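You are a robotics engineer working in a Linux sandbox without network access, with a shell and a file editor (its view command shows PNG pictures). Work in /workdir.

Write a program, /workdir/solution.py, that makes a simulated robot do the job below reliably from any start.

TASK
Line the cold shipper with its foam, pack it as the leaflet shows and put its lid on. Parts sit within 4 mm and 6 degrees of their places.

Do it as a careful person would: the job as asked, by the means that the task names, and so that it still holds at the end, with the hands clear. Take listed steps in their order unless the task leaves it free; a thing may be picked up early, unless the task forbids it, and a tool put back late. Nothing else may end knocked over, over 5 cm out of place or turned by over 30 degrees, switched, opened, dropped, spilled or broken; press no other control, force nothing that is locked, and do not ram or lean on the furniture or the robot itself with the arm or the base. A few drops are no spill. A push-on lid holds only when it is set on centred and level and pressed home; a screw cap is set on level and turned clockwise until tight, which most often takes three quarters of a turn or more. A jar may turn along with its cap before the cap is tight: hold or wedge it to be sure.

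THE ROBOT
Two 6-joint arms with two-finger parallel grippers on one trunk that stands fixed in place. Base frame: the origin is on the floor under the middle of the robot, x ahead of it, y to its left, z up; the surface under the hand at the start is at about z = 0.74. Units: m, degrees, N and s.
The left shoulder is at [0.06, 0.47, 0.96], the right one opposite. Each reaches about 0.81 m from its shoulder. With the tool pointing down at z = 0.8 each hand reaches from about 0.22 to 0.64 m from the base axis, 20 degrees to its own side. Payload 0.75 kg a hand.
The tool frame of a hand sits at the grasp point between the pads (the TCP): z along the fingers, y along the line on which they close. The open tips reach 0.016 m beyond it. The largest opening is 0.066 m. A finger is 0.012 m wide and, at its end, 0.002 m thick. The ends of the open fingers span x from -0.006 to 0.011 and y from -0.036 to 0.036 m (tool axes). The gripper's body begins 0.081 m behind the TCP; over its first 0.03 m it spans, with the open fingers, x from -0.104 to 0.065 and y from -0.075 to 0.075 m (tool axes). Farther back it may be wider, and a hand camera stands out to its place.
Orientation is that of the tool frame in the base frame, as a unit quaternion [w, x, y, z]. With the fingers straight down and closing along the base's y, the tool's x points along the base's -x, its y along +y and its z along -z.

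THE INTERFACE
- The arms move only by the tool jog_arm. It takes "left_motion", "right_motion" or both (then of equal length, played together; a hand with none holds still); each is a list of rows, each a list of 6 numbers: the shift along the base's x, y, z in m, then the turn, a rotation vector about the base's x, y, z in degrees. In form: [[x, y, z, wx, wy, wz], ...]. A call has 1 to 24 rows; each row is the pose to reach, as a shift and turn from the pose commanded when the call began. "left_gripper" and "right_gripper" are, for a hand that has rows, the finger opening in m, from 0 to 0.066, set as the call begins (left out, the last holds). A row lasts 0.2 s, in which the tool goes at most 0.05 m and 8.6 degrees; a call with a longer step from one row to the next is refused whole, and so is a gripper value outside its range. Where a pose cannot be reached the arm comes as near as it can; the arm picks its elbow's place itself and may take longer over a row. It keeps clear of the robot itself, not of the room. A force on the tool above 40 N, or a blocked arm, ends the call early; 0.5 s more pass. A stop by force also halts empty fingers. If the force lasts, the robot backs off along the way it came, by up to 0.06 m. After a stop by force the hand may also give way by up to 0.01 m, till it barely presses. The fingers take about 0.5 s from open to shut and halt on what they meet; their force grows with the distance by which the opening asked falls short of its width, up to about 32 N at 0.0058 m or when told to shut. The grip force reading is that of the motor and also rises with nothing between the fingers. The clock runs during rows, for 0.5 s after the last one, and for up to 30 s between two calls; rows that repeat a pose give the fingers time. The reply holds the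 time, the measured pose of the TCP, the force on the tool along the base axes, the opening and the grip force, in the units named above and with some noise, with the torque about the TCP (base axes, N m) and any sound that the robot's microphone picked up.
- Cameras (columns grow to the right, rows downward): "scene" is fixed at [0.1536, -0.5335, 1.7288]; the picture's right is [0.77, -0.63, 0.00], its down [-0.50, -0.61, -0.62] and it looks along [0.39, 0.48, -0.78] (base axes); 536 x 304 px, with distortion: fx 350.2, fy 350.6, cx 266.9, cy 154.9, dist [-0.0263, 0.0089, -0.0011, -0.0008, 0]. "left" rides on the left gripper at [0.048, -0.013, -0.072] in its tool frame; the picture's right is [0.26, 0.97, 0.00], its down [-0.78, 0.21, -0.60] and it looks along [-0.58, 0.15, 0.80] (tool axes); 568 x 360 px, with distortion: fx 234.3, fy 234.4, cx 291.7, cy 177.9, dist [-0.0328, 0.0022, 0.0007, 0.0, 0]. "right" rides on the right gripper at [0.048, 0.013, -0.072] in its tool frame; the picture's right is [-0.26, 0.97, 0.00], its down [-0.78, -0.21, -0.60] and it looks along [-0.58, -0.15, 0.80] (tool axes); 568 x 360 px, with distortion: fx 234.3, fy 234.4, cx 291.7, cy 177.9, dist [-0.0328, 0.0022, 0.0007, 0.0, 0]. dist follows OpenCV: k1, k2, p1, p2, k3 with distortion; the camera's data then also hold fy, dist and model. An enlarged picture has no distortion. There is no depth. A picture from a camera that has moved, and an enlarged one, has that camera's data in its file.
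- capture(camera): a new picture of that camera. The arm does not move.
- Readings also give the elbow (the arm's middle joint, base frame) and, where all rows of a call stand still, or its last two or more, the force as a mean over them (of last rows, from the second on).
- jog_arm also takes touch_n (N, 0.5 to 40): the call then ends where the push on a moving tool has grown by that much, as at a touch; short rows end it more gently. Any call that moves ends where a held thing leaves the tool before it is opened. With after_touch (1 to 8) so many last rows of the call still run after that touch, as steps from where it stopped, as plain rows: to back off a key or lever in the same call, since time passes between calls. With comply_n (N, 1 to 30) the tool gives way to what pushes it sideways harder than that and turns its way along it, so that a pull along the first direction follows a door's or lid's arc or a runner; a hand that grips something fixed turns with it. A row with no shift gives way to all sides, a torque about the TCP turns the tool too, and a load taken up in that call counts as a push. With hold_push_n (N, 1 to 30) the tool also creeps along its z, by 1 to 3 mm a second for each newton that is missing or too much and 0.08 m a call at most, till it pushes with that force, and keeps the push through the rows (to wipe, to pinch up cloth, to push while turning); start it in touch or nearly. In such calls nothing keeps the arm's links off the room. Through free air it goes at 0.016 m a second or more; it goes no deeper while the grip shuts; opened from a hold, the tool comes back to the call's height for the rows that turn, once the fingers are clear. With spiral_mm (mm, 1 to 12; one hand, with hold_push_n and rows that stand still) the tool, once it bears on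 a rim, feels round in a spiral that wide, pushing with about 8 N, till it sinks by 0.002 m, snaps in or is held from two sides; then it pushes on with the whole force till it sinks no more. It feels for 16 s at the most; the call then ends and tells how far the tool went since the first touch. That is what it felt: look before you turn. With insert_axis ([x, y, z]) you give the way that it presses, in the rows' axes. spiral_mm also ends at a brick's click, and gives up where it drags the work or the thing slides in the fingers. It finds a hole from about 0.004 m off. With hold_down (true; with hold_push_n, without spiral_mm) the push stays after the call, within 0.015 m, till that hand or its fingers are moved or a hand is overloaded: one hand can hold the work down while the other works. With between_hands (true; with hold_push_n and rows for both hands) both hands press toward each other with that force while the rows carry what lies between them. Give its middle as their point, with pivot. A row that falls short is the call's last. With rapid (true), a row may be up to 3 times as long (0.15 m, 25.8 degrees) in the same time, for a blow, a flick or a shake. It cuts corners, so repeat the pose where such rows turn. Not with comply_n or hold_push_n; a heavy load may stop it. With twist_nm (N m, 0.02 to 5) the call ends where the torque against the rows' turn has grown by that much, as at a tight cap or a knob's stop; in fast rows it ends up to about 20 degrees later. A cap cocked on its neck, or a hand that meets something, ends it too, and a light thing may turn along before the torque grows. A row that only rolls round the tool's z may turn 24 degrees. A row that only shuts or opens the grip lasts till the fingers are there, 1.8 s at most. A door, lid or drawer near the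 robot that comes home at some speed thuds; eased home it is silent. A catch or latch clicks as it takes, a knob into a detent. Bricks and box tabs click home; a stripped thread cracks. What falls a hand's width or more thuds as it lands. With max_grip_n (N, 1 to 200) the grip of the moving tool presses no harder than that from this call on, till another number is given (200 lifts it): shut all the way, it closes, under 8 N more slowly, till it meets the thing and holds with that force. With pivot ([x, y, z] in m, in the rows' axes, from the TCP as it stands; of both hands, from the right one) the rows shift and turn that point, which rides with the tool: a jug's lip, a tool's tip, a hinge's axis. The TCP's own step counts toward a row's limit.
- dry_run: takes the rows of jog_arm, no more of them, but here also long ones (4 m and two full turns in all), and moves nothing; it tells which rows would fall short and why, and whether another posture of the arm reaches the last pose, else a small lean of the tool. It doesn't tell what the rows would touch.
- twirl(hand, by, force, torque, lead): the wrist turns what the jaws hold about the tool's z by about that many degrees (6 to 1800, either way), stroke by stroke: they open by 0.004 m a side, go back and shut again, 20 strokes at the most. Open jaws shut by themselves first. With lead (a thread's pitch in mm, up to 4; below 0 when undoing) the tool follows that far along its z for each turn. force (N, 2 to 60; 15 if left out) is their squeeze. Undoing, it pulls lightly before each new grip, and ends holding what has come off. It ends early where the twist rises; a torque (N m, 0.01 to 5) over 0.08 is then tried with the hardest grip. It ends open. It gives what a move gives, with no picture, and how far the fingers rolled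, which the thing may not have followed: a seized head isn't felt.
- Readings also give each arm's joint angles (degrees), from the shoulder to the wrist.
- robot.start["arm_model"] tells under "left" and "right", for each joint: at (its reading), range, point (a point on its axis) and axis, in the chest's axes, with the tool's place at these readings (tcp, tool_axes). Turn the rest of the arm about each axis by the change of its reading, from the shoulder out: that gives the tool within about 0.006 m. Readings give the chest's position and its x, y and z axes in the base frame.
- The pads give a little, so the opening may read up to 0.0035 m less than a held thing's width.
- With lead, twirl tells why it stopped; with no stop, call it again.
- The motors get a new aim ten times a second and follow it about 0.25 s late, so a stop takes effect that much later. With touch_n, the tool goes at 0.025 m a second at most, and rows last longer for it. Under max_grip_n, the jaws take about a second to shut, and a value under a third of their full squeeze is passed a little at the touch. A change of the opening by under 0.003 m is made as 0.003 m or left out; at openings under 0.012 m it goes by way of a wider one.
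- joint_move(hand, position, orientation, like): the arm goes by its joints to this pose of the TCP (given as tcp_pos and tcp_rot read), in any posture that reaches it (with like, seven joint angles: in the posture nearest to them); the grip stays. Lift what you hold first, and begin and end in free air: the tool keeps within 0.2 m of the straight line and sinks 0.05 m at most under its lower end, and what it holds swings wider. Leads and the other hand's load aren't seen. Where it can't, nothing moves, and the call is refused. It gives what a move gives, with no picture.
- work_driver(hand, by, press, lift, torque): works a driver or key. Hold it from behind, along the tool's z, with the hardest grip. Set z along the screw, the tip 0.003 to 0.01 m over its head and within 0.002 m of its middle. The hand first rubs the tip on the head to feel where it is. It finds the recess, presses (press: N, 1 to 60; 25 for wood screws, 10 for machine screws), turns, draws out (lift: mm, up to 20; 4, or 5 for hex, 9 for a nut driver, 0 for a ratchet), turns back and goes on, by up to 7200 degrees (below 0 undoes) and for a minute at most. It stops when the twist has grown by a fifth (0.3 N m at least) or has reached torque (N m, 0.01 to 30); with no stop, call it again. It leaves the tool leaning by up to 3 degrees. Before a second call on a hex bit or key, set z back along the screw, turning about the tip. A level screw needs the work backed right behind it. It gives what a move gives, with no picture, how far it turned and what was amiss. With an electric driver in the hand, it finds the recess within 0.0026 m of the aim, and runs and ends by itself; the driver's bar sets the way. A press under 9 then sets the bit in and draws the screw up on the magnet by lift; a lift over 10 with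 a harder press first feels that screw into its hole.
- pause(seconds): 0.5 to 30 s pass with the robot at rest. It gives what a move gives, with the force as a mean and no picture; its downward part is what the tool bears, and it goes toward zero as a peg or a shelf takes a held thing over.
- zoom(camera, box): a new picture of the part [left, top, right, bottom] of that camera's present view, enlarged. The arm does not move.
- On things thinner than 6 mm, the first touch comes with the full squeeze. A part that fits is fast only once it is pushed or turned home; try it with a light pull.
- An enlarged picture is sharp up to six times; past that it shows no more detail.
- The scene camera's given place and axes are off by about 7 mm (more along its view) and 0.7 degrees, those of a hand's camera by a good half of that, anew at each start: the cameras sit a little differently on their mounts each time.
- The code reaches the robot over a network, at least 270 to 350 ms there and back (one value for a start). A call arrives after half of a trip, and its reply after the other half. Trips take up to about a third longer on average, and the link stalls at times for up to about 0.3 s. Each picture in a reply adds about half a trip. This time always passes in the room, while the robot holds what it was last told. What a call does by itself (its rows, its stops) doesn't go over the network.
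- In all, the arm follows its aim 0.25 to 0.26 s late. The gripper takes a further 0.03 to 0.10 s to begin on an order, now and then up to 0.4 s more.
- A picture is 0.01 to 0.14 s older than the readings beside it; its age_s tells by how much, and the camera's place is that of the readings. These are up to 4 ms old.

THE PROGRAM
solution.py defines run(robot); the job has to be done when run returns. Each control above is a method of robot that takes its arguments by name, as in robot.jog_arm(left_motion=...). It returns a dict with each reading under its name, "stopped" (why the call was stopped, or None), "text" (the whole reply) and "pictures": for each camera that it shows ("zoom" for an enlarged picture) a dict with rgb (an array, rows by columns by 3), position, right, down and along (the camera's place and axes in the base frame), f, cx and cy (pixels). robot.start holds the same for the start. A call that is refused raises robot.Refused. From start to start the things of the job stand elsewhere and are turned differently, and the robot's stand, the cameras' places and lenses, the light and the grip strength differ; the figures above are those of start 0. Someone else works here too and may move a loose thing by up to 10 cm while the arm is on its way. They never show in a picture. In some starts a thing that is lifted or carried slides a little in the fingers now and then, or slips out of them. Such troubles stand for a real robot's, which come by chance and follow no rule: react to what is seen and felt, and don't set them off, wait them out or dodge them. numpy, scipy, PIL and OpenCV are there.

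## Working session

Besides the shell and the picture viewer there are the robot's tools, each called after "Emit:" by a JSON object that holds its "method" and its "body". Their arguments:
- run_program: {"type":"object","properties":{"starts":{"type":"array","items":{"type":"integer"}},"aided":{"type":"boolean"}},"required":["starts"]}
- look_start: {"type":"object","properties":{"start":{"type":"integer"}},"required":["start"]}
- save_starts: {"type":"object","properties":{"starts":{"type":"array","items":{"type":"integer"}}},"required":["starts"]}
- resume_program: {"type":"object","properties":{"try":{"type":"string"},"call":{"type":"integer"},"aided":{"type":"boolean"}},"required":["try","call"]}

Start 0 reads:
clock: 0.0
left_tcp_pos: [0.3068, 0.1767, 1.0731]
left_tcp_rot: [-0.007, 0.002, 1.0, 0.009]
left_wrist_force: [-0.1, 0.4, 0.1]
left_wrist_torque: [0.0, -0.01, 0.04]
left_width: 0.0659
left_finger_force: 0.1
left_joint angles: [49.9, 5.6, 0.0, 80.5, 0.0, 95.1, 49.7]
left_elbow: [0.117, 0.4018, 1.2531]
right_tcp_pos: [0.3906, -0.1425, 0.9708]
right_tcp_rot: [-0.009, -0.003, 1.0, -0.008]
right_wrist_force: [0.8, 0.9, 0.8]
right_wrist_torque: [-0.01, 0.02, 0.01]
right_width: 0.0659
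right_finger_force: 0.1
right_joint angles: [44.7, 23.2, 0.0, 74.8, 0.0, 83.4, 44.4]
right_elbow: [0.1831, -0.3481, 1.2118]
chest position: [-0.0001, 0.0, 0.96]
chest axes: [[1.0, 0.0004, 0.0], [-0.0004, 1.0, 0.0], [0.0, 0.0, 1.0]]
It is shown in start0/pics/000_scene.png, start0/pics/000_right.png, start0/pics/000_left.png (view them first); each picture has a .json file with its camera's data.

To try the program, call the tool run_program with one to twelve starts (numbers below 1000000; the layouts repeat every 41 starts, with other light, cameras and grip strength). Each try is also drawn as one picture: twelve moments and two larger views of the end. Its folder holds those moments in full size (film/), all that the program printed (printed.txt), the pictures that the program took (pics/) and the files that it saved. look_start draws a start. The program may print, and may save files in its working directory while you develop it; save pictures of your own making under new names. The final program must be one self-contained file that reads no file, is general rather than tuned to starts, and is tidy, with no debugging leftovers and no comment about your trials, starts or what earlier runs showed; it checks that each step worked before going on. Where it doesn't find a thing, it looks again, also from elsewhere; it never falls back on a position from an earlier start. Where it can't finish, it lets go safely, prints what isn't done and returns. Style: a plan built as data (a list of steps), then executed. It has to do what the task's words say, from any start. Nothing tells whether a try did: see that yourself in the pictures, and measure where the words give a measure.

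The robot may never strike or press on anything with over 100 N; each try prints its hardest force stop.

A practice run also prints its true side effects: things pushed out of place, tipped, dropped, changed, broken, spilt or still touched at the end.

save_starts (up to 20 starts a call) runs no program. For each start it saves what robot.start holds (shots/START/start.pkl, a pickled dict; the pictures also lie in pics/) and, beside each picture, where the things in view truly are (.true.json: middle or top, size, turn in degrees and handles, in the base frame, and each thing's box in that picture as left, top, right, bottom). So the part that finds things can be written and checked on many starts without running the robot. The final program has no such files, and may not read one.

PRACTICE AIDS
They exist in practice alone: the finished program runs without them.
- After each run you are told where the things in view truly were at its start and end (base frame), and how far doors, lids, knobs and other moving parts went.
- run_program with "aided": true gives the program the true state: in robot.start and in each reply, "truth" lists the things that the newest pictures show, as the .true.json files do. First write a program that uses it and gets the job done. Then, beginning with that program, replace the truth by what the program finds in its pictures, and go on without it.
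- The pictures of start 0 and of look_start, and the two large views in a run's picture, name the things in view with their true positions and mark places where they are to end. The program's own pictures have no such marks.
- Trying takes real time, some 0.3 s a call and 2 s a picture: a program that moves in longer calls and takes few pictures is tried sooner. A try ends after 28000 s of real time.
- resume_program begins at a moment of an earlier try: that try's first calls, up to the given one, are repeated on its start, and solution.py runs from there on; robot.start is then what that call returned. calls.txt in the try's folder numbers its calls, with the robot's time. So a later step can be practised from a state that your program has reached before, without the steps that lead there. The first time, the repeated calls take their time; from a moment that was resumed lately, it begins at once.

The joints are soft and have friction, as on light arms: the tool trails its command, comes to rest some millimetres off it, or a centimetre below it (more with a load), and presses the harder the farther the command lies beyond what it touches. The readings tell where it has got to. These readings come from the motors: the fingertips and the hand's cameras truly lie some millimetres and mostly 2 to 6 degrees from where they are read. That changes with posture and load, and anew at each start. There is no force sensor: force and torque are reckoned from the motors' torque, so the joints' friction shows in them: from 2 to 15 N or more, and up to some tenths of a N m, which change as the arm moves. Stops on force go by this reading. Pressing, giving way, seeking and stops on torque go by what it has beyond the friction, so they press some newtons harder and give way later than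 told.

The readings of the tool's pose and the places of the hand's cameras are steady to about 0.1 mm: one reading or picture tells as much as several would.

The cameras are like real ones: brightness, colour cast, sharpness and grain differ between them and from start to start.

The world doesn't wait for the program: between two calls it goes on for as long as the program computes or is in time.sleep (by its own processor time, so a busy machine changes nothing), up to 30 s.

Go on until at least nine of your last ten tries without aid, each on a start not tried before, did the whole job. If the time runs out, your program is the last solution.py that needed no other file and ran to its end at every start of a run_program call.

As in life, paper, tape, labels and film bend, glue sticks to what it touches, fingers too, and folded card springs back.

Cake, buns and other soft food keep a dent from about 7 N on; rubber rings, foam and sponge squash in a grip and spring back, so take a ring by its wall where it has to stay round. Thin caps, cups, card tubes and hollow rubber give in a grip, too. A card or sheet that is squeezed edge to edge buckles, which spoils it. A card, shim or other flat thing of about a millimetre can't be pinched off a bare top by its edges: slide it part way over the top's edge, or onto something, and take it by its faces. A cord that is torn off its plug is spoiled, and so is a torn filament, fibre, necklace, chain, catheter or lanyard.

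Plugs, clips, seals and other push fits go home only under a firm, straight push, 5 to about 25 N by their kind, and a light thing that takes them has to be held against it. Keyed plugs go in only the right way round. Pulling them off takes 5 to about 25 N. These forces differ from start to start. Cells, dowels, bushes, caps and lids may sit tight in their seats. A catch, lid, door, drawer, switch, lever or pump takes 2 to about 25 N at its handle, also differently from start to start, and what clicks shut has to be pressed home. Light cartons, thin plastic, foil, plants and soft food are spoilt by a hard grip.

```bash
cd /workdir && ls -laR . | head -50 && cat start0/pics/*.json; nproc; free -g; python3 -V; pip list 2>/dev/null
```

```text
.:
total 16
drwxr-xr-x  4 agent agent 4096 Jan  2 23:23 .
drwxr-xr-x 22 root  root  4096 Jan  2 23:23 ..
drwxr-xr-x  2 agent agent 4096 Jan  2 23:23 pics
drwxr-xr-x  3 agent agent 4096 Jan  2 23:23 start0

./pics:
total 8
drwxr-xr-x 2 agent agent 4096 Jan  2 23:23 .
drwxr-xr-x 4 agent agent 4096 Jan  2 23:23 ..

./start0:
total 12
drwxr-xr-x 3 agent agent 4096 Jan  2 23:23 .
drwxr-xr-x 4 agent agent 4096 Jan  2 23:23 ..
drwxr-xr-x 2 agent agent 4096 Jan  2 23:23 pics

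./start0/pics:
total 844
drwxr-xr-x 2 agent agent   4096 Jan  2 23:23 .
drwxr-xr-x 3 agent agent   4096 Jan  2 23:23 ..
-rw-r--r-- 1 agent agent    271 Jan  1  1970 000_left.json
-rw-r--r-- 1 agent agent 315343 Jan  1  1970 000_left.png
-rw-r--r-- 1 agent agent    274 Jan  1  1970 000_right.json
-rw-r--r-- 1 agent agent 268673 Jan  1  1970 000_right.png
-rw-r--r-- 1 agent agent    278 Jan  1  1970 000_scene.json
-rw-r--r-- 1 agent agent 256979 Jan  1  1970 000_scene.png
{"position": [0.2588, 0.162, 1.1447], "right": [-0.2541, 0.9669, 0.0225], "down": [0.786, 0.1929, 0.5874], "along": [0.5637, 0.1669, -0.8089], "f": 234.3, "cx": 291.7, "cy": 177.9, "fy": 234.4, "dist": [-0.0328, 0.0022, 0.0007, 0.0, 0], "model": "radial", "age_s": 0.033}{"position": [0.3434, -0.1293, 1.0439], "right": [0.2503, 0.968, -0.0193], "down": [0.7884, -0.1922, 0.5844], "along": [0.562, -0.1616, -0.8113], "f": 234.3, "cx": 291.7, "cy": 177.9, "fy": 234.4, "dist": [-0.0328, 0.0022, 0.0007, 0.0, 0], "model": "radial", "age_s": 0.033}{"position": [0.1536, -0.5335, 1.7288], "right": [0.7727, -0.6348, 0.0], "down": [-0.4979, -0.606, -0.6204], "along": [0.3938, 0.4794, -0.7843], "f": 350.2, "cx": 266.9, "cy": 154.9, "fy": 350.6, "dist": [-0.0263, 0.0089, -0.0011, -0.0008, 0], "model": "radial", "age_s": 0.052}2
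               total        used        free      shared  buff/cache   available
Mem:               3           0           3           0           0           3
Swap:              0           0           0
Python 3.13.15
```

View /workdir/start0/pics/000_scene.png

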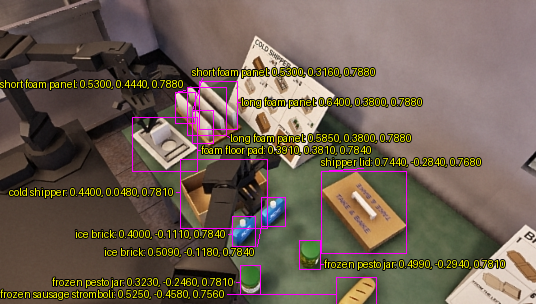

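View /workdir/start0/pics/000_right.png

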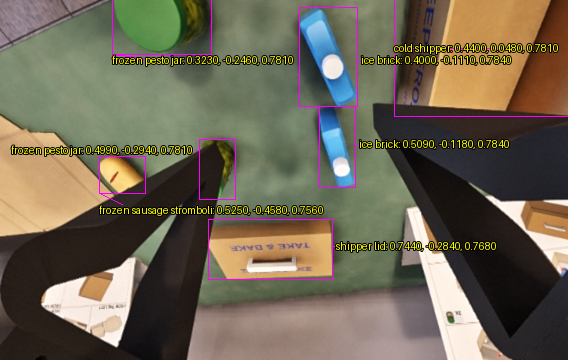

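View /workdir/start0/pics/000_left.png

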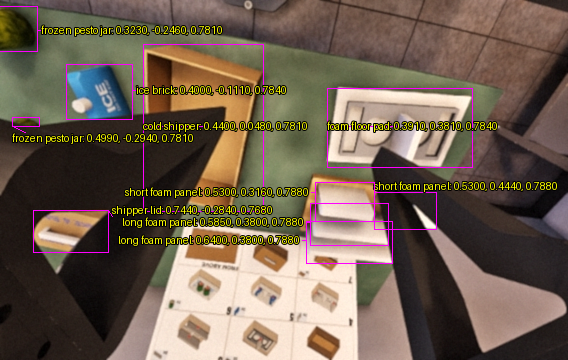

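Emit:
{"method": "save_starts", "body": {"starts": [0,1,2,3,4,5,6,7,8,9,10,11,12,13,14,15,16,17,18,19]}}

```text
shots/0: start.pkl, pics/000_scene.true.json, pics/000_right.true.json, pics/000_left.true.json
shots/1: start.pkl, pics/000_scene.true.json, pics/000_right.true.json, pics/000_left.true.json
shots/2: start.pkl, pics/000_scene.true.json, pics/000_right.true.json, pics/000_left.true.json
shots/3: start.pkl, pics/000_scene.true.json, pics/000_right.true.json, pics/000_left.true.json
shots/4: start.pkl, pics/000_scene.true.json, pics/000_right.true.json, pics/000_left.true.json
shots/5: start.pkl, pics/000_scene.true.json, pics/000_right.true.json, pics/000_left.true.json
shots/6: start.pkl, pics/000_scene.true.json, pics/000_right.true.json, pics/000_left.true.json
shots/7: start.pkl, pics/000_scene.true.json, pics/000_right.true.json, pics/000_left.true.json
shots/8: start.pkl, pics/000_scene.true.json, pics/000_right.true.json, pics/000_left.true.json
shots/9: start.pkl, pics/000_scene.true.json, pics/000_right.true.json, pics/000_left.true.json
shots/10: start.pkl, pics/000_scene.true.json, pics/000_right.true.json, pics/000_left.true.json
shots/11: start.pkl, pics/000_scene.true.json, pics/000_right.true.json, pics/000_left.true.json
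shots/12: start.pkl, pics/000_scene.true.json, pics/000_right.true.json, pics/000_left.true.json
shots/13: start.pkl, pics/000_scene.true.json, pics/000_right.true.json, pics/000_left.true.json
shots/14: start.pkl, pics/000_scene.true.json, pics/000_right.true.json, pics/000_left.true.json
shots/15: start.pkl, pics/000_scene.true.json, pics/000_right.true.json, pics/000_left.true.json
shots/16: start.pkl, pics/000_scene.true.json, pics/000_right.true.json, pics/000_left.true.json
shots/17: start.pkl, pics/000_scene.true.json, pics/000_right.true.json, pics/000_left.true.json
shots/18: start.pkl, pics/000_scene.true.json, pics/000_right.true.json, pics/000_left.true.json
shots/19: start.pkl, pics/000_scene.true.json, pics/000_right.true.json, pics/000_left.true.json
```

```bash
cd /workdir && cat shots/0/pics/000_scene.true.json; echo; python3 -c "
import pickle
d=pickle.load(open('shots/0/start.pkl','rb'))
for k,v in d.items():
    if k=='pictures':
        for c,p in v.items(): print(c,{a:(b if a!='rgb' else b.shape) for a,b in p.items()})
    else: print(k,repr(v))
"
```

```text
{"time_s": 0.0, "things": [{"name": "cold shipper", "centre": [0.44, 0.048, 0.781], "size": [0.237, 0.145, 0.082], "yaw": -7.0, "tilt": 0, "foot_top_z": [0.74, 0.822], "box": [180, 159, 267, 228]}, {"name": "foam floor pad", "centre": [0.391, 0.381, 0.784], "size": [0.229, 0.137, 0.088], "yaw": -84.0, "tilt": 0, "foot_top_z": [0.74, 0.828], "box": [132, 117, 197, 171]}, {"name": "long foam panel", "centre": [0.64, 0.38, 0.788], "size": [0.229, 0.018, 0.096], "yaw": -90.0, "tilt": 0, "foot_top_z": [0.74, 0.836], "box": [199, 81, 237, 129]}, {"name": "short foam panel", "centre": [0.53, 0.444, 0.788], "size": [0.099, 0.018, 0.096], "yaw": -90.0, "tilt": 0, "foot_top_z": [0.74, 0.836], "box": [175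, 92, 195, 123]}, {"name": "ice brick", "centre": [0.509, -0.118, 0.784], "size": [0.022, 0.084, 0.089], "yaw": -85.0, "tilt": 0, "foot_top_z": [0.74, 0.829], "box": [261, 197, 285, 226]}, {"name": "frozen pesto jar", "centre": [0.499, -0.294, 0.781], "size": [0.054, 0.054, 0.082], "yaw": 72.0, "tilt": 0, "foot_top_z": [0.74, 0.822], "box": [299, 240, 320, 269]}, {"name": "long foam panel", "centre": [0.585, 0.38, 0.788], "size": [0.229, 0.018, 0.096], "yaw": -90.0, "tilt": 0, "foot_top_z": [0.74, 0.836], "box": [187, 87, 226, 135]}, {"name": "short foam panel", "centre": [0.53, 0.316, 0.788], "size": [0.099, 0.018, 0.096], "yaw": -90.0, "tilt": 0, "foot_top_z": [0.74, 0.836], "box": [192, 110, 213, 143]}, {"name": "ice brick", "centre": [0.4, -0.111, 0.784], "size": [0.022, 0.084, 0.089], "yaw": -76.0, "tilt": 0, "foot_top_z": [0.74, 0.829], "box": [232, 216, 255, 246]}, {"name": "frozen pesto jar", "centre": [0.323, -0.246, 0.781], "size": [0.054, 0.054, 0.082], "yaw": -32.0, "tilt": 0, "foot_top_z": [0.74, 0.822], "box": [240, 265, 260, 294]}, {"name": "shipper lid", "centre": [0.744, -0.284, 0.768], "size": [0.239, 0.147, 0.056], "yaw": -98.0, "tilt": 0, "foot_top_z": [0.74, 0.796], "box": [321, 171, 406, 253]}, {"name": "frozen sausage stromboli", "centre": [0.525, -0.458, 0.756], "size": [0.046, 0.14, 0.032], "yaw": -87.0, "tilt": 0, "foot_top_z": [0.74, 0.772], "box": [336, 277, 376, 312]}]}
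stopped None
text 'clock: 0.0\nleft_tcp_pos: [0.3068, 0.1767, 1.0731]\nleft_tcp_rot: [-0.007, 0.002, 1.0, 0.009]\nleft_wrist_force: [-0.1, 0.4, 0.1]\nleft_wrist_torque: [0.0, -0.01, 0.04]\nleft_width: 0.0659\nleft_finger_force: 0.1\nleft_joint angles: [49.9, 5.6, 0.0, 80.5, 0.0, 95.1, 49.7]\nleft_elbow: [0.117, 0.4018, 1.2531]\nright_tcp_pos: [0.3906, -0.1425, 0.9708]\nright_tcp_rot: [-0.009, -0.003, 1.0, -0.008]\nright_wrist_force: [0.8, 0.9, 0.8]\nright_wrist_torque: [-0.01, 0.02, 0.01]\nright_width: 0.0659\nright_finger_force: 0.1\nright_joint angles: [44.7, 23.2, 0.0, 74.8, 0.0, 83.4, 44.4]\nright_elbow: [0.1831, -0.3481, 1.2118]\nchest position: [-0.0001, 0.0, 0.96]\nchest axes: [[1.0, 0.0004, 0.0], [-0.0004, 1.0, 0.0], [0.0, 0.0, 1.0]]'
clock 0.0
left_tcp_pos [0.3068, 0.1767, 1.0731]
left_tcp_rot [-0.007, 0.002, 1.0, 0.009]
left_wrist_force [-0.1, 0.4, 0.1]
left_wrist_torque [0.0, -0.01, 0.04]
left_width 0.0659
left_finger_force 0.1
left_joint angles [49.9, 5.6, 0.0, 80.5, 0.0, 95.1, 49.7]
left_elbow [0.117, 0.4018, 1.2531]
right_tcp_pos [0.3906, -0.1425, 0.9708]
right_tcp_rot [-0.009, -0.003, 1.0, -0.008]
right_wrist_force [0.8, 0.9, 0.8]
right_wrist_torque [-0.01, 0.02, 0.01]
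right_width 0.0659
right_finger_force 0.1
right_joint angles [44.7, 23.2, 0.0, 74.8, 0.0, 83.4, 44.4]
right_elbow [0.1831, -0.3481, 1.2118]
chest position [-0.0001, 0.0, 0.96]
chest axes [[1.0, 0.0004, 0.0], [-0.0004, 1.0, 0.0], [0.0, 0.0, 1.0]]
scene {'position': array([ 0.1536, -0.5335,  1.7288]), 'right': array([ 0.7727, -0.6348,  0.    ]), 'down': array([-0.4979, -0.606 , -0.6204]), 'along': array([ 0.3938,  0.4794, -0.7843]), 'f': 350.2, 'cx': 266.9, 'cy': 154.9, 'fy': 350.6, 'dist': array([-0.0263,  0.0089, -0.0011, -0.0008,  0.    ]), 'model': 'radial', 'age_s': 0.052, 'rgb': (304, 536, 3)}
right {'position': array([ 0.3434, -0.1293,  1.0439]), 'right': array([ 0.2503,  0.968 , -0.0193]), 'down': array([ 0.7884, -0.1922,  0.5844]), 'along': array([ 0.562 , -0.1616, -0.8113]), 'f': 234.3, 'cx': 291.7, 'cy': 177.9, 'fy': 234.4, 'dist': array([-0.0328,  0.0022,  0.0007,  0.    ,  0.    ]), 'model': 'radial', 'age_s': 0.033, 'rgb': (360, 568, 3)}
left {'position': array([0.2588, 0.162 , 1.1447]), 'right': array([-0.2541,  0.9669,  0.0225]), 'down': array([0.786 , 0.1929, 0.5874]), 'along': array([ 0.5637,  0.1669, -0.8089]), 'f': 234.3, 'cx': 291.7, 'cy': 177.9, 'fy': 234.4, 'dist': array([-0.0328,  0.0022,  0.0007,  0.    ,  0.    ]), 'model': 'radial', 'age_s': 0.033, 'rgb': (360, 568, 3)}
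arm_model {'left': {'at': [49.93, 5.6, 0.0, 80.55, 0.01, 95.15, 49.71], 'range': [[-175.0, 175.0], [-104.0, 70.0], [0.0, 0.0], [2.0, 178.0], [-175.0, 175.0], [-105.0, 126.0], [-175.0, 175.0]], 'point': [[0.06, 0.47, -0.0481], [0.06, 0.47, 0.0], [0.06, 0.47, 0.0], [0.117, 0.4022, 0.2928], [0.2455, 0.2495, 0.3062], [0.3097, 0.1732, 0.3129], [0.3081, 0.175, 0.2082]], 'axis': [[0.0, 0.0, -1.0], [0.7653, 0.6437, 0.0], [0.0, 0.0, 0.0], [0.7653, 0.6437, 0.0], [-0.6422, 0.7636, -0.0671], [0.7653, 0.6437, -0.0002], [0.0147, -0.0172, 0.9997]], 'slides': [False, False, False, False, False, False, False], 'tcp': [0.3068, 0.1766, 0.1132], 'tool_axes': [[-0.9999, 0.003, 0.014], [0.0033, 0.9998, 0.0172], [-0.0139, 0.0172, -0.9998]]}, 'right': {'at': [44.69, 23.2, 0.0, 74.83, 0.04, 83.36, 44.37], 'range': [[-175.0, 175.0], [-104.0, 70.0], [0.0, 0.0], [2.0, 178.0], [-175.0, 175.0], [-105.0, 126.0], [-175.0, 175.0]], 'point': [[0.06, -0.47, -0.048], [0.06, -0.47, 0.0], [0.06, -0.47, 0.0], [0.1829, -0.3484, 0.2523], [0.3237, -0.2091, 0.2243], [0.3941, -0.1395, 0.2103], [0.3923, -0.1412, 0.1056]], 'axis': [[0.0, 0.0, 1.0], [-0.7032, 0.711, 0.0], [0.0, 0.0, 0.0], [-0.7032, 0.711, 0.0], [0.704, 0.6963, -0.1398], [-0.7032, 0.711, 0.0007], [-0.0178, -0.0166, -0.9997]], 'slides': [False, False, False, False, False, False, False], 'tcp': [0.3907, -0.1428, 0.0107], 'tool_axes': [[-0.9998, -0.0044, 0.0171], [-0.0047, 0.9999, -0.0165], [-0.017, -0.0166, -0.9997]]}}
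```

Emit:
{"method": "save_starts", "body": {"starts": [20,21,22,23,24,25,26,27,28,29]}}

```text
shots/20: start.pkl, pics/000_scene.true.json, pics/000_right.true.json, pics/000_left.true.json
shots/21: start.pkl, pics/000_scene.true.json, pics/000_right.true.json, pics/000_left.true.json
shots/22: start.pkl, pics/000_scene.true.json, pics/000_right.true.json, pics/000_left.true.json
shots/23: start.pkl, pics/000_scene.true.json, pics/000_right.true.json, pics/000_left.true.json
shots/24: start.pkl, pics/000_scene.true.json, pics/000_right.true.json, pics/000_left.true.json
shots/25: start.pkl, pics/000_scene.true.json, pics/000_right.true.json, pics/000_left.true.json
shots/26: start.pkl, pics/000_scene.true.json, pics/000_right.true.json, pics/000_left.true.json
shots/27: start.pkl, pics/000_scene.true.json, pics/000_right.true.json, pics/000_left.true.json
shots/28: start.pkl, pics/000_scene.true.json, pics/000_right.true.json, pics/000_left.true.json
shots/29: start.pkl, pics/000_scene.true.json, pics/000_right.true.json, pics/000_left.true.json
```

```bash
cd /workdir && cat > solution.py <<'E'
def run(robot):
    print([a for a in dir(robot) if not a.startswith('__')])
    print(robot.start.get('truth'))
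    for box in ([225,30,345,175],[235,35,300,100],[265,55,340,120],[235,85,300,150],[255,105,320,172],[120,70,250,180],[130,115,200,175],[170,75,240,150],[170,145,290,250],[310,165,420,260],[220,190,380,304],[0,0,536,304]):
        r=robot.zoom(camera='scene',box=box)
        p=r['pictures']['zoom']
        print({a:(b if a!='rgb' else b.shape) for a,b in p.items()}, r['text'])
    print(r.keys())
E
python3 - <<'E'
import json
for s in range(30):
    print('--',s)
    T={}
    for c in ('scene','left','right'):
        for t in json.load(open(f'/workdir/shots/{s}/pics/000_{c}.true.json'))['things']:
            T[(t['name'],tuple(t['centre']))]=t
    for k in sorted(T):
        t=T[k]
        if s<10: print('  ',t['name'],t['centre'],t['size'],t['yaw'],t['tilt'],t['foot_top_z'],{a:b for a,b in t.items() if a not in('name','centre','size','yaw','tilt','foot_top_z','box')})
E
```

```text
-- 0
   cold shipper [0.44, 0.048, 0.781] [0.237, 0.145, 0.082] -7.0 0 [0.74, 0.822] {}
   foam floor pad [0.391, 0.381, 0.784] [0.229, 0.137, 0.088] -84.0 0 [0.74, 0.828] {}
   frozen pesto jar [0.323, -0.246, 0.781] [0.054, 0.054, 0.082] -32.0 0 [0.74, 0.822] {}
   frozen pesto jar [0.499, -0.294, 0.781] [0.054, 0.054, 0.082] 72.0 0 [0.74, 0.822] {}
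   frozen sausage stromboli [0.525, -0.458, 0.756] [0.046, 0.14, 0.032] -87.0 0 [0.74, 0.772] {}
   ice brick [0.4, -0.111, 0.784] [0.022, 0.084, 0.089] -76.0 0 [0.74, 0.829] {}
   ice brick [0.509, -0.118, 0.784] [0.022, 0.084, 0.089] -85.0 0 [0.74, 0.829] {}
   long foam panel [0.585, 0.38, 0.788] [0.229, 0.018, 0.096] -90.0 0 [0.74, 0.836] {}
   long foam panel [0.64, 0.38, 0.788] [0.229, 0.018, 0.096] -90.0 0 [0.74, 0.836] {}
   shipper lid [0.744, -0.284, 0.768] [0.239, 0.147, 0.056] -98.0 0 [0.74, 0.796] {}
   short foam panel [0.53, 0.316, 0.788] [0.099, 0.018, 0.096] -90.0 0 [0.74, 0.836] {}
   short foam panel [0.53, 0.444, 0.788] [0.099, 0.018, 0.096] -90.0 0 [0.74, 0.836] {}
-- 1
   cold shipper [0.416, 0.098, 0.781] [0.237, 0.145, 0.082] 56.0 0 [0.74, 0.822] {}
   foam floor pad [0.354, 0.376, 0.784] [0.229, 0.137, 0.088] -95.0 0 [0.74, 0.828] {}
   frozen pesto jar [0.296, -0.229, 0.781] [0.054, 0.054, 0.082] 20.0 0 [0.74, 0.822] {}
   frozen pesto jar [0.611, -0.024, 0.781] [0.054, 0.054, 0.082] -63.0 0 [0.74, 0.822] {}
   ice brick [0.384, -0.104, 0.784] [0.022, 0.084, 0.089] -90.0 0 [0.74, 0.829] {}
   ice brick [0.492, -0.088, 0.784] [0.022, 0.084, 0.089] -119.0 0 [0.74, 0.829] {}
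   long foam panel [0.535, 0.38, 0.788] [0.229, 0.018, 0.096] -90.0 0 [0.74, 0.836] {}
   long foam panel [0.59, 0.38, 0.788] [0.229, 0.018, 0.096] -90.0 0 [0.74, 0.836] {}
   shipper lid [0.618, -0.291, 0.768] [0.239, 0.147, 0.056] 27.0 0 [0.74, 0.796] {}
   short foam panel [0.48, 0.316, 0.788] [0.099, 0.018, 0.096] -90.0 0 [0.74, 0.836] {}
   short foam panel [0.48, 0.444, 0.788] [0.099, 0.018, 0.096] -90.0 0 [0.74, 0.836] {}
-- 2
   cold shipper [0.485, 0.077, 0.781] [0.237, 0.145, 0.082] -43.0 0 [0.74, 0.822] {}
   foam floor pad [0.343, 0.394, 0.784] [0.229, 0.137, 0.088] -103.0 0 [0.74, 0.828] {}
   frozen pesto jar [0.35, -0.357, 0.781] [0.054, 0.054, 0.082] 98.0 0 [0.74, 0.822] {}
   frozen pesto jar [0.404, -0.242, 0.781] [0.054, 0.054, 0.082] -71.0 0 [0.74, 0.822] {}
   ice brick [0.332, -0.154, 0.784] [0.022, 0.084, 0.089] -92.0 0 [0.74, 0.829] {}
   ice brick [0.385, -0.101, 0.784] [0.022, 0.084, 0.089] -85.0 0 [0.74, 0.829] {}
   long foam panel [0.535, 0.38, 0.788] [0.229, 0.018, 0.096] -90.0 0 [0.74, 0.836] {}
   long foam panel [0.59, 0.38, 0.788] [0.229, 0.018, 0.096] -90.0 0 [0.74, 0.836] {}
   shipper lid [0.548, -0.221, 0.768] [0.239, 0.147, 0.056] -100.0 0 [0.74, 0.796] {}
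   short foam panel [0.48, 0.316, 0.788] [0.099, 0.018, 0.096] -90.0 0 [0.74, 0.836] {}
   short foam panel [0.48, 0.444, 0.788] [0.099, 0.018, 0.096] -90.0 0 [0.74, 0.836] {}
-- 3
   cold shipper [0.411, 0.14, 0.781] [0.237, 0.145, 0.082] 164.0 0 [0.74, 0.822] {}
   foam floor pad [0.332, 0.392, 0.784] [0.229, 0.137, 0.088] -88.0 0 [0.74, 0.828] {}
   frozen pesto jar [0.309, -0.264, 0.781] [0.054, 0.054, 0.082] 174.0 0 [0.74, 0.822] {}
   frozen pesto jar [0.407, -0.272, 0.781] [0.054, 0.054, 0.082] -75.0 0 [0.74, 0.822] {}
   ice brick [0.348, -0.061, 0.784] [0.022, 0.084, 0.089] -97.0 0 [0.74, 0.829] {}
   ice brick [0.385, -0.15, 0.784] [0.022, 0.084, 0.089] -108.0 0 [0.74, 0.829] {}
   long foam panel [0.535, 0.38, 0.788] [0.229, 0.018, 0.096] -90.0 0 [0.74, 0.836] {}
   long foam panel [0.59, 0.38, 0.788] [0.229, 0.018, 0.096] -90.0 0 [0.74, 0.836] {}
   shipper lid [0.545, -0.145, 0.768] [0.239, 0.147, 0.056] -89.0 0 [0.74, 0.796] {}
   short foam panel [0.48, 0.316, 0.788] [0.099, 0.018, 0.096] -90.0 0 [0.74, 0.836] {}
   short foam panel [0.48, 0.444, 0.788] [0.099, 0.018, 0.096] -90.0 0 [0.74, 0.836] {}
-- 4
   cold shipper [0.471, 0.15, 0.781] [0.237, 0.145, 0.082] -110.0 0 [0.74, 0.822] {}
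   foam floor pad [0.4, 0.455, 0.784] [0.229, 0.137, 0.088] -81.0 0 [0.74, 0.828] {}
   frozen pesto jar [0.335, -0.185, 0.781] [0.054, 0.054, 0.082] -173.0 0 [0.74, 0.822] {}
   frozen pesto jar [0.47, -0.237, 0.781] [0.054, 0.054, 0.082] -57.0 0 [0.74, 0.822] {}
   ice brick [0.418, -0.124, 0.784] [0.022, 0.084, 0.089] -97.0 0 [0.74, 0.829] {}
   ice brick [0.492, -0.043, 0.784] [0.022, 0.084, 0.089] -108.0 0 [0.74, 0.829] {}
   long foam panel [0.585, 0.43, 0.788] [0.229, 0.018, 0.096] -90.0 0 [0.74, 0.836] {}
   long foam panel [0.64, 0.43, 0.788] [0.229, 0.018, 0.096] -90.0 0 [0.74, 0.836] {}
   shipper lid [0.682, -0.209, 0.768] [0.239, 0.147, 0.056] 93.0 0 [0.74, 0.796] {}
   short foam panel [0.53, 0.366, 0.788] [0.099, 0.018, 0.096] -90.0 0 [0.74, 0.836] {}
   short foam panel [0.53, 0.494, 0.788] [0.099, 0.018, 0.096] -90.0 0 [0.74, 0.836] {}
-- 5
   cold shipper [0.538, 0.046, 0.781] [0.237, 0.145, 0.082] 1.0 0 [0.74, 0.822] {}
   foam floor pad [0.445, 0.405, 0.784] [0.229, 0.137, 0.088] -86.0 0 [0.74, 0.828] {}
   frozen pesto jar [0.405, -0.309, 0.781] [0.054, 0.054, 0.082] 90.0 0 [0.74, 0.822] {}
   frozen pesto jar [0.494, -0.257, 0.781] [0.054, 0.054, 0.082] -96.0 0 [0.74, 0.822] {}
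   ice brick [0.432, -0.109, 0.784] [0.022, 0.084, 0.089] -87.0 0 [0.74, 0.829] {}
   ice brick [0.462, -0.171, 0.784] [0.022, 0.084, 0.089] -75.0 0 [0.74, 0.829] {}
   long foam panel [0.635, 0.38, 0.788] [0.229, 0.018, 0.096] -90.0 0 [0.74, 0.836] {}
   long foam panel [0.69, 0.38, 0.788] [0.229, 0.018, 0.096] -90.0 0 [0.74, 0.836] {}
   shipper lid [0.631, -0.243, 0.768] [0.239, 0.147, 0.056] -93.0 0 [0.74, 0.796] {}
   short foam panel [0.58, 0.316, 0.788] [0.099, 0.018, 0.096] -90.0 0 [0.74, 0.836] {}
   short foam panel [0.58, 0.444, 0.788] [0.099, 0.018, 0.096] -90.0 0 [0.74, 0.836] {}
-- 6
   cold shipper [0.474, 0.114, 0.781] [0.237, 0.145, 0.082] 146.0 0 [0.74, 0.822] {}
   foam floor pad [0.356, 0.392, 0.784] [0.229, 0.137, 0.088] -82.0 0 [0.74, 0.828] {}
   frozen pesto jar [0.392, -0.341, 0.781] [0.054, 0.054, 0.082] 101.0 0 [0.74, 0.822] {}
   frozen pesto jar [0.551, -0.069, 0.781] [0.054, 0.054, 0.082] 167.0 0 [0.74, 0.822] {}
   ice brick [0.311, -0.099, 0.784] [0.022, 0.084, 0.089] -99.0 0 [0.74, 0.829] {}
   ice brick [0.45, -0.134, 0.784] [0.022, 0.084, 0.089] -102.0 0 [0.74, 0.829] {}
   long foam panel [0.535, 0.38, 0.788] [0.229, 0.018, 0.096] -90.0 0 [0.74, 0.836] {}
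   long foam panel [0.59, 0.38, 0.788] [0.229, 0.018, 0.096] -90.0 0 [0.74, 0.836] {}
   shipper lid [0.623, -0.302, 0.768] [0.239, 0.147, 0.056] -166.0 0 [0.74, 0.796] {}
   short foam panel [0.48, 0.316, 0.788] [0.099, 0.018, 0.096] -90.0 0 [0.74, 0.836] {}
   short foam panel [0.48, 0.444, 0.788] [0.099, 0.018, 0.096] -90.0 0 [0.74, 0.836] {}
-- 7
   cold shipper [0.51, -0.012, 0.781] [0.237, 0.145, 0.082] -98.0 0 [0.74, 0.822] {}
   foam floor pad [0.368, 0.26, 0.784] [0.229, 0.137, 0.088] -90.0 0 [0.74, 0.828] {}
   frozen pesto jar [0.358, -0.124, 0.781] [0.054, 0.054, 0.082] 100.0 0 [0.74, 0.822] {}
   frozen pesto jar [0.376, -0.377, 0.781] [0.054, 0.054, 0.082] -167.0 0 [0.74, 0.822] {}
   ice brick [0.344, -0.202, 0.784] [0.022, 0.084, 0.089] -84.0 0 [0.74, 0.829] {}
   ice brick [0.393, -0.264, 0.784] [0.022, 0.084, 0.089] -81.0 0 [0.74, 0.829] {}
   long foam panel [0.535, 0.28, 0.788] [0.229, 0.018, 0.096] -90.0 0 [0.74, 0.836] {}
   long foam panel [0.59, 0.28, 0.788] [0.229, 0.018, 0.096] -90.0 0 [0.74, 0.836] {}
   shipper lid [0.566, -0.347, 0.768] [0.239, 0.147, 0.056] -91.0 0 [0.74, 0.796] {}
   short foam panel [0.48, 0.216, 0.788] [0.099, 0.018, 0.096] -90.0 0 [0.74, 0.836] {}
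   short foam panel [0.48, 0.344, 0.788] [0.099, 0.018, 0.096] -90.0 0 [0.74, 0.836] {}
-- 8
   cold shipper [0.417, 0.014, 0.781] [0.237, 0.145, 0.082] -109.0 0 [0.74, 0.822] {}
   foam floor pad [0.35, 0.293, 0.784] [0.229, 0.137, 0.088] 98.0 0 [0.74, 0.828] {}
   frozen pesto jar [0.322, -0.485, 0.781] [0.054, 0.054, 0.082] -25.0 0 [0.74, 0.822] {}
   frozen pesto jar [0.373, -0.384, 0.781] [0.054, 0.054, 0.082] 122.0 0 [0.74, 0.822] {}
   ice brick [0.34, -0.202, 0.784] [0.022, 0.084, 0.089] -74.0 0 [0.74, 0.829] {}
   ice brick [0.469, -0.169, 0.784] [0.022, 0.084, 0.089] -68.0 0 [0.74, 0.829] {}
   long foam panel [0.535, 0.28, 0.788] [0.229, 0.018, 0.096] -90.0 0 [0.74, 0.836] {}
   long foam panel [0.59, 0.28, 0.788] [0.229, 0.018, 0.096] -90.0 0 [0.74, 0.836] {}
   shipper lid [0.617, -0.327, 0.768] [0.239, 0.147, 0.056] -175.0 0 [0.74, 0.796] {}
   short foam panel [0.48, 0.216, 0.788] [0.099, 0.018, 0.096] -90.0 0 [0.74, 0.836] {}
   short foam panel [0.48, 0.344, 0.788] [0.099, 0.018, 0.096] -90.0 0 [0.74, 0.836] {}
-- 9
   cold shipper [0.433, 0.05, 0.781] [0.237, 0.145, 0.082] 3.0 0 [0.74, 0.822] {}
   cold shipper leaflet [0.789, 0.031, 0.873] [0.42, 0.193, 0.265] -93.0 0 [0.74, 1.005] {}
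   foam floor pad [0.352, 0.295, 0.784] [0.229, 0.137, 0.088] -87.0 0 [0.74, 0.828] {}
   frozen pesto jar [0.291, -0.343, 0.781] [0.054, 0.054, 0.082] 85.0 0 [0.74, 0.822] {}
   frozen pesto jar [0.502, -0.107, 0.781] [0.054, 0.054, 0.082] -92.0 0 [0.74, 0.822] {}
   ice brick [0.354, -0.142, 0.784] [0.022, 0.084, 0.089] -62.0 0 [0.74, 0.829] {}
   ice brick [0.477, -0.189, 0.784] [0.022, 0.084, 0.089] -117.0 0 [0.74, 0.829] {}
   long foam panel [0.535, 0.28, 0.788] [0.229, 0.018, 0.096] -90.0 0 [0.74, 0.836] {}
   long foam panel [0.59, 0.28, 0.788] [0.229, 0.018, 0.096] -90.0 0 [0.74, 0.836] {}
   shipper lid [0.508, -0.364, 0.768] [0.239, 0.147, 0.056] 172.0 0 [0.74, 0.796] {}
   short foam panel [0.48, 0.216, 0.788] [0.099, 0.018, 0.096] -90.0 0 [0.74, 0.836] {}
   short foam panel [0.48, 0.344, 0.788] [0.099, 0.018, 0.096] -90.0 0 [0.74, 0.836] {}
-- 10
-- 11
-- 12
-- 13
-- 14
-- 15
-- 16
-- 17
-- 18
-- 19
-- 20
-- 21
-- 22
-- 23
-- 24
-- 25
-- 26
-- 27
-- 28
-- 29
```

Emit:
{"method": "run_program", "body": {"starts": [0], "aided": true}}

```text
start 0: the program ran to its end; ended at 6 s after 12 calls; force stops 0; side effects: none; picture: runs/003_start0/film.png
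truly, at the start (base frame, m): cold shipper middle [0.44, 0.048, 0.781], turned -7.0 degrees; foam floor pad middle [0.391, 0.381, 0.784], turned -84.0 degrees; long foam panel middle [0.64, 0.38, 0.788], turned -90.0 degrees; short foam panel middle [0.53, 0.444, 0.788], turned -90.0 degrees; ice brick middle [0.509, -0.118, 0.784], turned -85.0 degrees; frozen pesto jar middle [0.499, -0.294, 0.781], turned 72.0 degrees; long foam panel middle [0.585, 0.38, 0.788], turned -90.0 degrees; short foam panel middle [0.53, 0.316, 0.788], turned -90.0 degrees; ice brick middle [0.4, -0.111, 0.784], turned -76.0 degrees; frozen pesto jar middle [0.323, -0.246, 0.781], turned -32.0 degrees; shipper lid middle [0.744, -0.284, 0.768], turned -98.0 degrees; frozen sausage stromboli middle [0.525, -0.458, 0.756], turned -87.0 degrees
truly, at the end (base frame, m): cold shipper middle [0.44, 0.048, 0.781], turned -7.0 degrees; foam floor pad middle [0.391, 0.381, 0.784], turned -84.0 degrees; long foam panel middle [0.64, 0.38, 0.788], turned -90.0 degrees; short foam panel middle [0.53, 0.444, 0.788], turned -90.0 degrees; ice brick middle [0.509, -0.118, 0.784], turned -85.0 degrees; frozen pesto jar middle [0.499, -0.294, 0.781], turned 72.0 degrees; long foam panel middle [0.585, 0.38, 0.788], turned -90.0 degrees; short foam panel middle [0.53, 0.316, 0.788], turned -90.0 degrees; ice brick middle [0.4, -0.111, 0.784], turned -76.0 degrees; frozen pesto jar middle [0.323, -0.246, 0.781], turned -32.0 degrees; shipper lid middle [0.744, -0.284, 0.768], turned -98.0 degrees; frozen sausage stromboli middle [0.525, -0.458, 0.756], turned -87.0 degrees
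8]), 'right': array([ 0.7727, -0.6348,  0.    ]), 'down': array([-0.4979, -0.606 , -0.6204]), 'along': array([ 0.3938,  0.4794, -0.7843]), 'f': 1601.0, 'cx': 173.6, 'cy': 227.9, 'age_s': 0.052, 'rgb': (306, 536, 3)} 4.57 times; it has an f, cx and cy of its own
{'position': array([ 0.1536, -0.5335,  1.7288]), 'right': array([ 0.7727, -0.6348,  0.    ]), 'down': array([-0.4979, -0.606 , -0.6204]), 'along': array([ 0.3938,  0.4794, -0.7843]), 'f': 971.8, 'cx': 495.9, 'cy': 236.1, 'age_s': 0.093, 'rgb': (306, 536, 3)} 2.77 times; it has an f, cx and cy of its own
{'position': array([ 0.1536, -0.5335,  1.7288]), 'right': array([ 0.7727, -0.6348,  0.    ]), 'down': array([-0.4979, -0.606 , -0.6204]), 'along': array([ 0.3938,  0.4794, -0.7843]), 'f': 1782.8, 'cx': 787.9, 'cy': 203.1, 'age_s': 0.057, 'rgb': (306, 536, 3)} 5.09 times; it has an f, cx and cy of its own
{'position': array([ 0.1536, -0.5335,  1.7288]), 'right': array([ 0.7727, -0.6348,  0.    ]), 'down': array([-0.4979, -0.606 , -0.6204]), 'along': array([ 0.3938,  0.4794, -0.7843]), 'f': 1428.9, 'cx': 521.0, 'cy': 326.0, 'age_s': 0.109, 'rgb': (306, 536, 3)} 4.08 times; it has an f, cx and cy of its own
{'position': array([ 0.1536, -0.5335,  1.7288]), 'right': array([ 0.7727, -0.6348,  0.    ]), 'down': array([-0.4979, -0.606 , -0.6204]), 'along': array([ 0.3938,  0.4794, -0.7843]), 'f': 1019.0, 'cx': 375.6, 'cy': 28.6, 'age_s': 0.063, 'rgb': (306, 536, 3)} 2.91 times; it has an f, cx and cy of its own
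{'position': array([ 0.1536, -0.5335,  1.7288]), 'right': array([ 0.7727, -0.6348,  0.    ]), 'down': array([-0.4979, -0.606 , -0.6204]), 'along': array([ 0.3938,  0.4794, -0.7843]), 'f': 1119.6, 'cx': -47.9, 'cy': -32.5, 'age_s': 0.094, 'rgb': (306, 536, 3)} 3.20 times; it has an f, cx and cy of its own
{'position': array([ 0.1536, -0.5335,  1.7288]), 'right': array([ 0.7727, -0.6348,  0.    ]), 'down': array([-0.4979, -0.606 , -0.6204]), 'along': array([ 0.3938,  0.4794, -0.7843]), 'f': 930.9, 'cx': 178.7, 'cy': -93.3, 'age_s': 0.079, 'rgb': (306, 536, 3)} 2.66 times; it has an f, cx and cy of its own
{'position': array([ 0.1536, -0.5335,  1.7288]), 'right': array([ 0.7727, -0.6348,  0.    ]), 'down': array([-0.4979, -0.606 , -0.6204]), 'along': array([ 0.3938,  0.4794, -0.7843]), 'f': 344.5, 'cx': 266.2, 'cy': 155.4, 'age_s': 0.11, 'rgb': (306, 536, 3)} 0.98 times; it has an f, cx and cy of its own
dict_keys(['stopped', 'text', '0.98 times; it has an f, cx and cy of its own', 'truth', 'pictures'])
```

```bash
cd /workdir && ls -R runs/003_start0; head -c 2500 runs/003_start0/printed.txt; cat runs/003_start0/calls.txt
cat > mont.py <<'E'
import sys
from PIL import Image, ImageDraw
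def mont(files,out,cols=3,scale=1.0):
    ims=[Image.open(f).convert('RGB') if isinstance(f,str) else Image.fromarray(f) for f in files]
    w=int(max(i.width for i in ims)*scale);h=int(max(i.height for i in ims)*scale)
    rows=(len(ims)+cols-1)//cols
    M=Image.new('RGB',(w*cols,h*rows))
    for k,i in enumerate(ims):
        i=i.resize((int(i.width*scale),int(i.height*scale)),Image.LANCZOS)
        if isinstance(files[k],str): ImageDraw.Draw(i).text((2,2),files[k][-34:],fill=(255,255,0))
        M.paste(i,(k%cols*w,k//cols*h))
    M.save(out)
if __name__=='__main__':
    mont(sys.argv[4:],sys.argv[1],int(sys.argv[2]),float(sys.argv[3]))
E
python3 mont.py m.png 3 1 runs/003_start0/pics/*zoom*.png
```

```text
runs/003_start0:
calls.txt
film
film.png
pics
printed.txt
solution.py

runs/003_start0/film:
00_0s.png
01_0s.png
02_0s.png
03_5s.png
04_5s.png
05_5s.png
06_5s.png
07_5s.png
08_5s.png
09_6s.png
10_6s.png
11_6s.png

runs/003_start0/pics:
000_left.json
000_left.png
000_right.json
000_right.png
000_scene.json
000_scene.png
001_zoom.json
001_zoom.png
002_zoom.json
002_zoom.png
003_zoom.json
003_zoom.png
004_zoom.json
004_zoom.png
005_zoom.json
005_zoom.png
006_zoom.json
006_zoom.png
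007_zoom.json
007_zoom.png
008_zoom.json
008_zoom.png
009_zoom.json
009_zoom.png
010_zoom.json
010_zoom.png
011_zoom.json
011_zoom.png
013_zoom.json
013_zoom.png
['Refused', '_answer', '_n', 'start']
[{'name': 'cold shipper', 'centre': [0.44, 0.048, 0.781], 'size': [0.237, 0.145, 0.082], 'yaw': -7.0, 'tilt': 0, 'foot_top_z': [0.74, 0.822]}, {'name': 'foam floor pad', 'centre': [0.391, 0.381, 0.784], 'size': [0.229, 0.137, 0.088], 'yaw': -84.0, 'tilt': 0, 'foot_top_z': [0.74, 0.828]}, {'name': 'long foam panel', 'centre': [0.64, 0.38, 0.788], 'size': [0.229, 0.018, 0.096], 'yaw': -90.0, 'tilt': 0, 'foot_top_z': [0.74, 0.836]}, {'name': 'short foam panel', 'centre': [0.53, 0.444, 0.788], 'size': [0.099, 0.018, 0.096], 'yaw': -90.0, 'tilt': 0, 'foot_top_z': [0.74, 0.836]}, {'name': 'ice brick', 'centre': [0.509, -0.118, 0.784], 'size': [0.022, 0.084, 0.089], 'yaw': -85.0, 'tilt': 0, 'foot_top_z': [0.74, 0.829]}, {'name': 'frozen pesto jar', 'centre': [0.499, -0.294, 0.781], 'size': [0.054, 0.054, 0.082], 'yaw': 72.0, 'tilt': 0, 'foot_top_z': [0.74, 0.822]}, {'name': 'long foam panel', 'centre': [0.585, 0.38, 0.788], 'size': [0.229, 0.018, 0.096], 'yaw': -90.0, 'tilt': 0, 'foot_top_z': [0.74, 0.836]}, {'name': 'short foam panel', 'centre': [0.53, 0.316, 0.788], 'size': [0.099, 0.018, 0.096], 'yaw': -90.0, 'tilt': 0, 'foot_top_z': [0.74, 0.836]}, {'name': 'ice brick', 'centre': [0.4, -0.111, 0.784], 'size': [0.022, 0.084, 0.089], 'yaw': -76.0, 'tilt': 0, 'foot_top_z': [0.74, 0.829]}, {'name': 'frozen pesto jar', 'centre': [0.323, -0.246, 0.781], 'size': [0.054, 0.054, 0.082], 'yaw': -32.0, 'tilt': 0, 'foot_top_z': [0.74, 0.822]}, {'name': 'shipper lid', 'centre': [0.744, -0.284, 0.768], 'size': [0.239, 0.147, 0.056], 'yaw': -98.0, 'tilt': 0, 'foot_top_z': [0.74, 0.796]}, {'name':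 'frozen sausage stromboli', 'centre': [0.525, -0.458, 0.756], 'size': [0.046, 0.14, 0.032], 'yaw': -87.0, 'tilt': 0, 'foot_top_z': [0.74, 0.772]}]
{'position': array([ 0.1536, -0.5335,  1.7288]), 'right': array([ 0.7727, -0.6348,  0.    ]), 'down': array([-0.4979, -0.606 , -0.6204]), 'along': array([ 0.3938,  0.4794, -0.7843]), 'f': 738.0, 'cx': 229.5, 'cy': 263.7, 'age_s': 0.108, 'rgb': (306, 536, 3)} 2.11 times; it has an f, cx and cy of its own
{'position': array([ 0.1536, -0.5335,  1.7288]), 'right': array([ 0.7727, -0.6348,  0.    ]), 'down': array([-0.4979, -0.606 , -0.6204]), 'along': array([ 0.3938,  0.4794, -0.7843]), 'f': 1645.5, 'cx': 264.8, 'cy': 563.7, 'age_s': 0.072, 'rgb': (306, 536, 3)} 4.70 times; it has an f, cx and cy of its own
{'position': array([ 0.1536, -0.5335,  1.7288]), 'right': array([ 0.7727, -0.6348,  0.    ]), 'dow1 0.2 s zoom
2 0.7 s zoom
3 1.2 s zoom
4 1.7 s zoom
5 2.2 s zoom
6 2.7 s zoom
7 3.2 s zoom
8 3.7 s zoom
9 4.2 s zoom
10 4.7 s zoom
11 5.2 s zoom
12 5.8 s zoom
```

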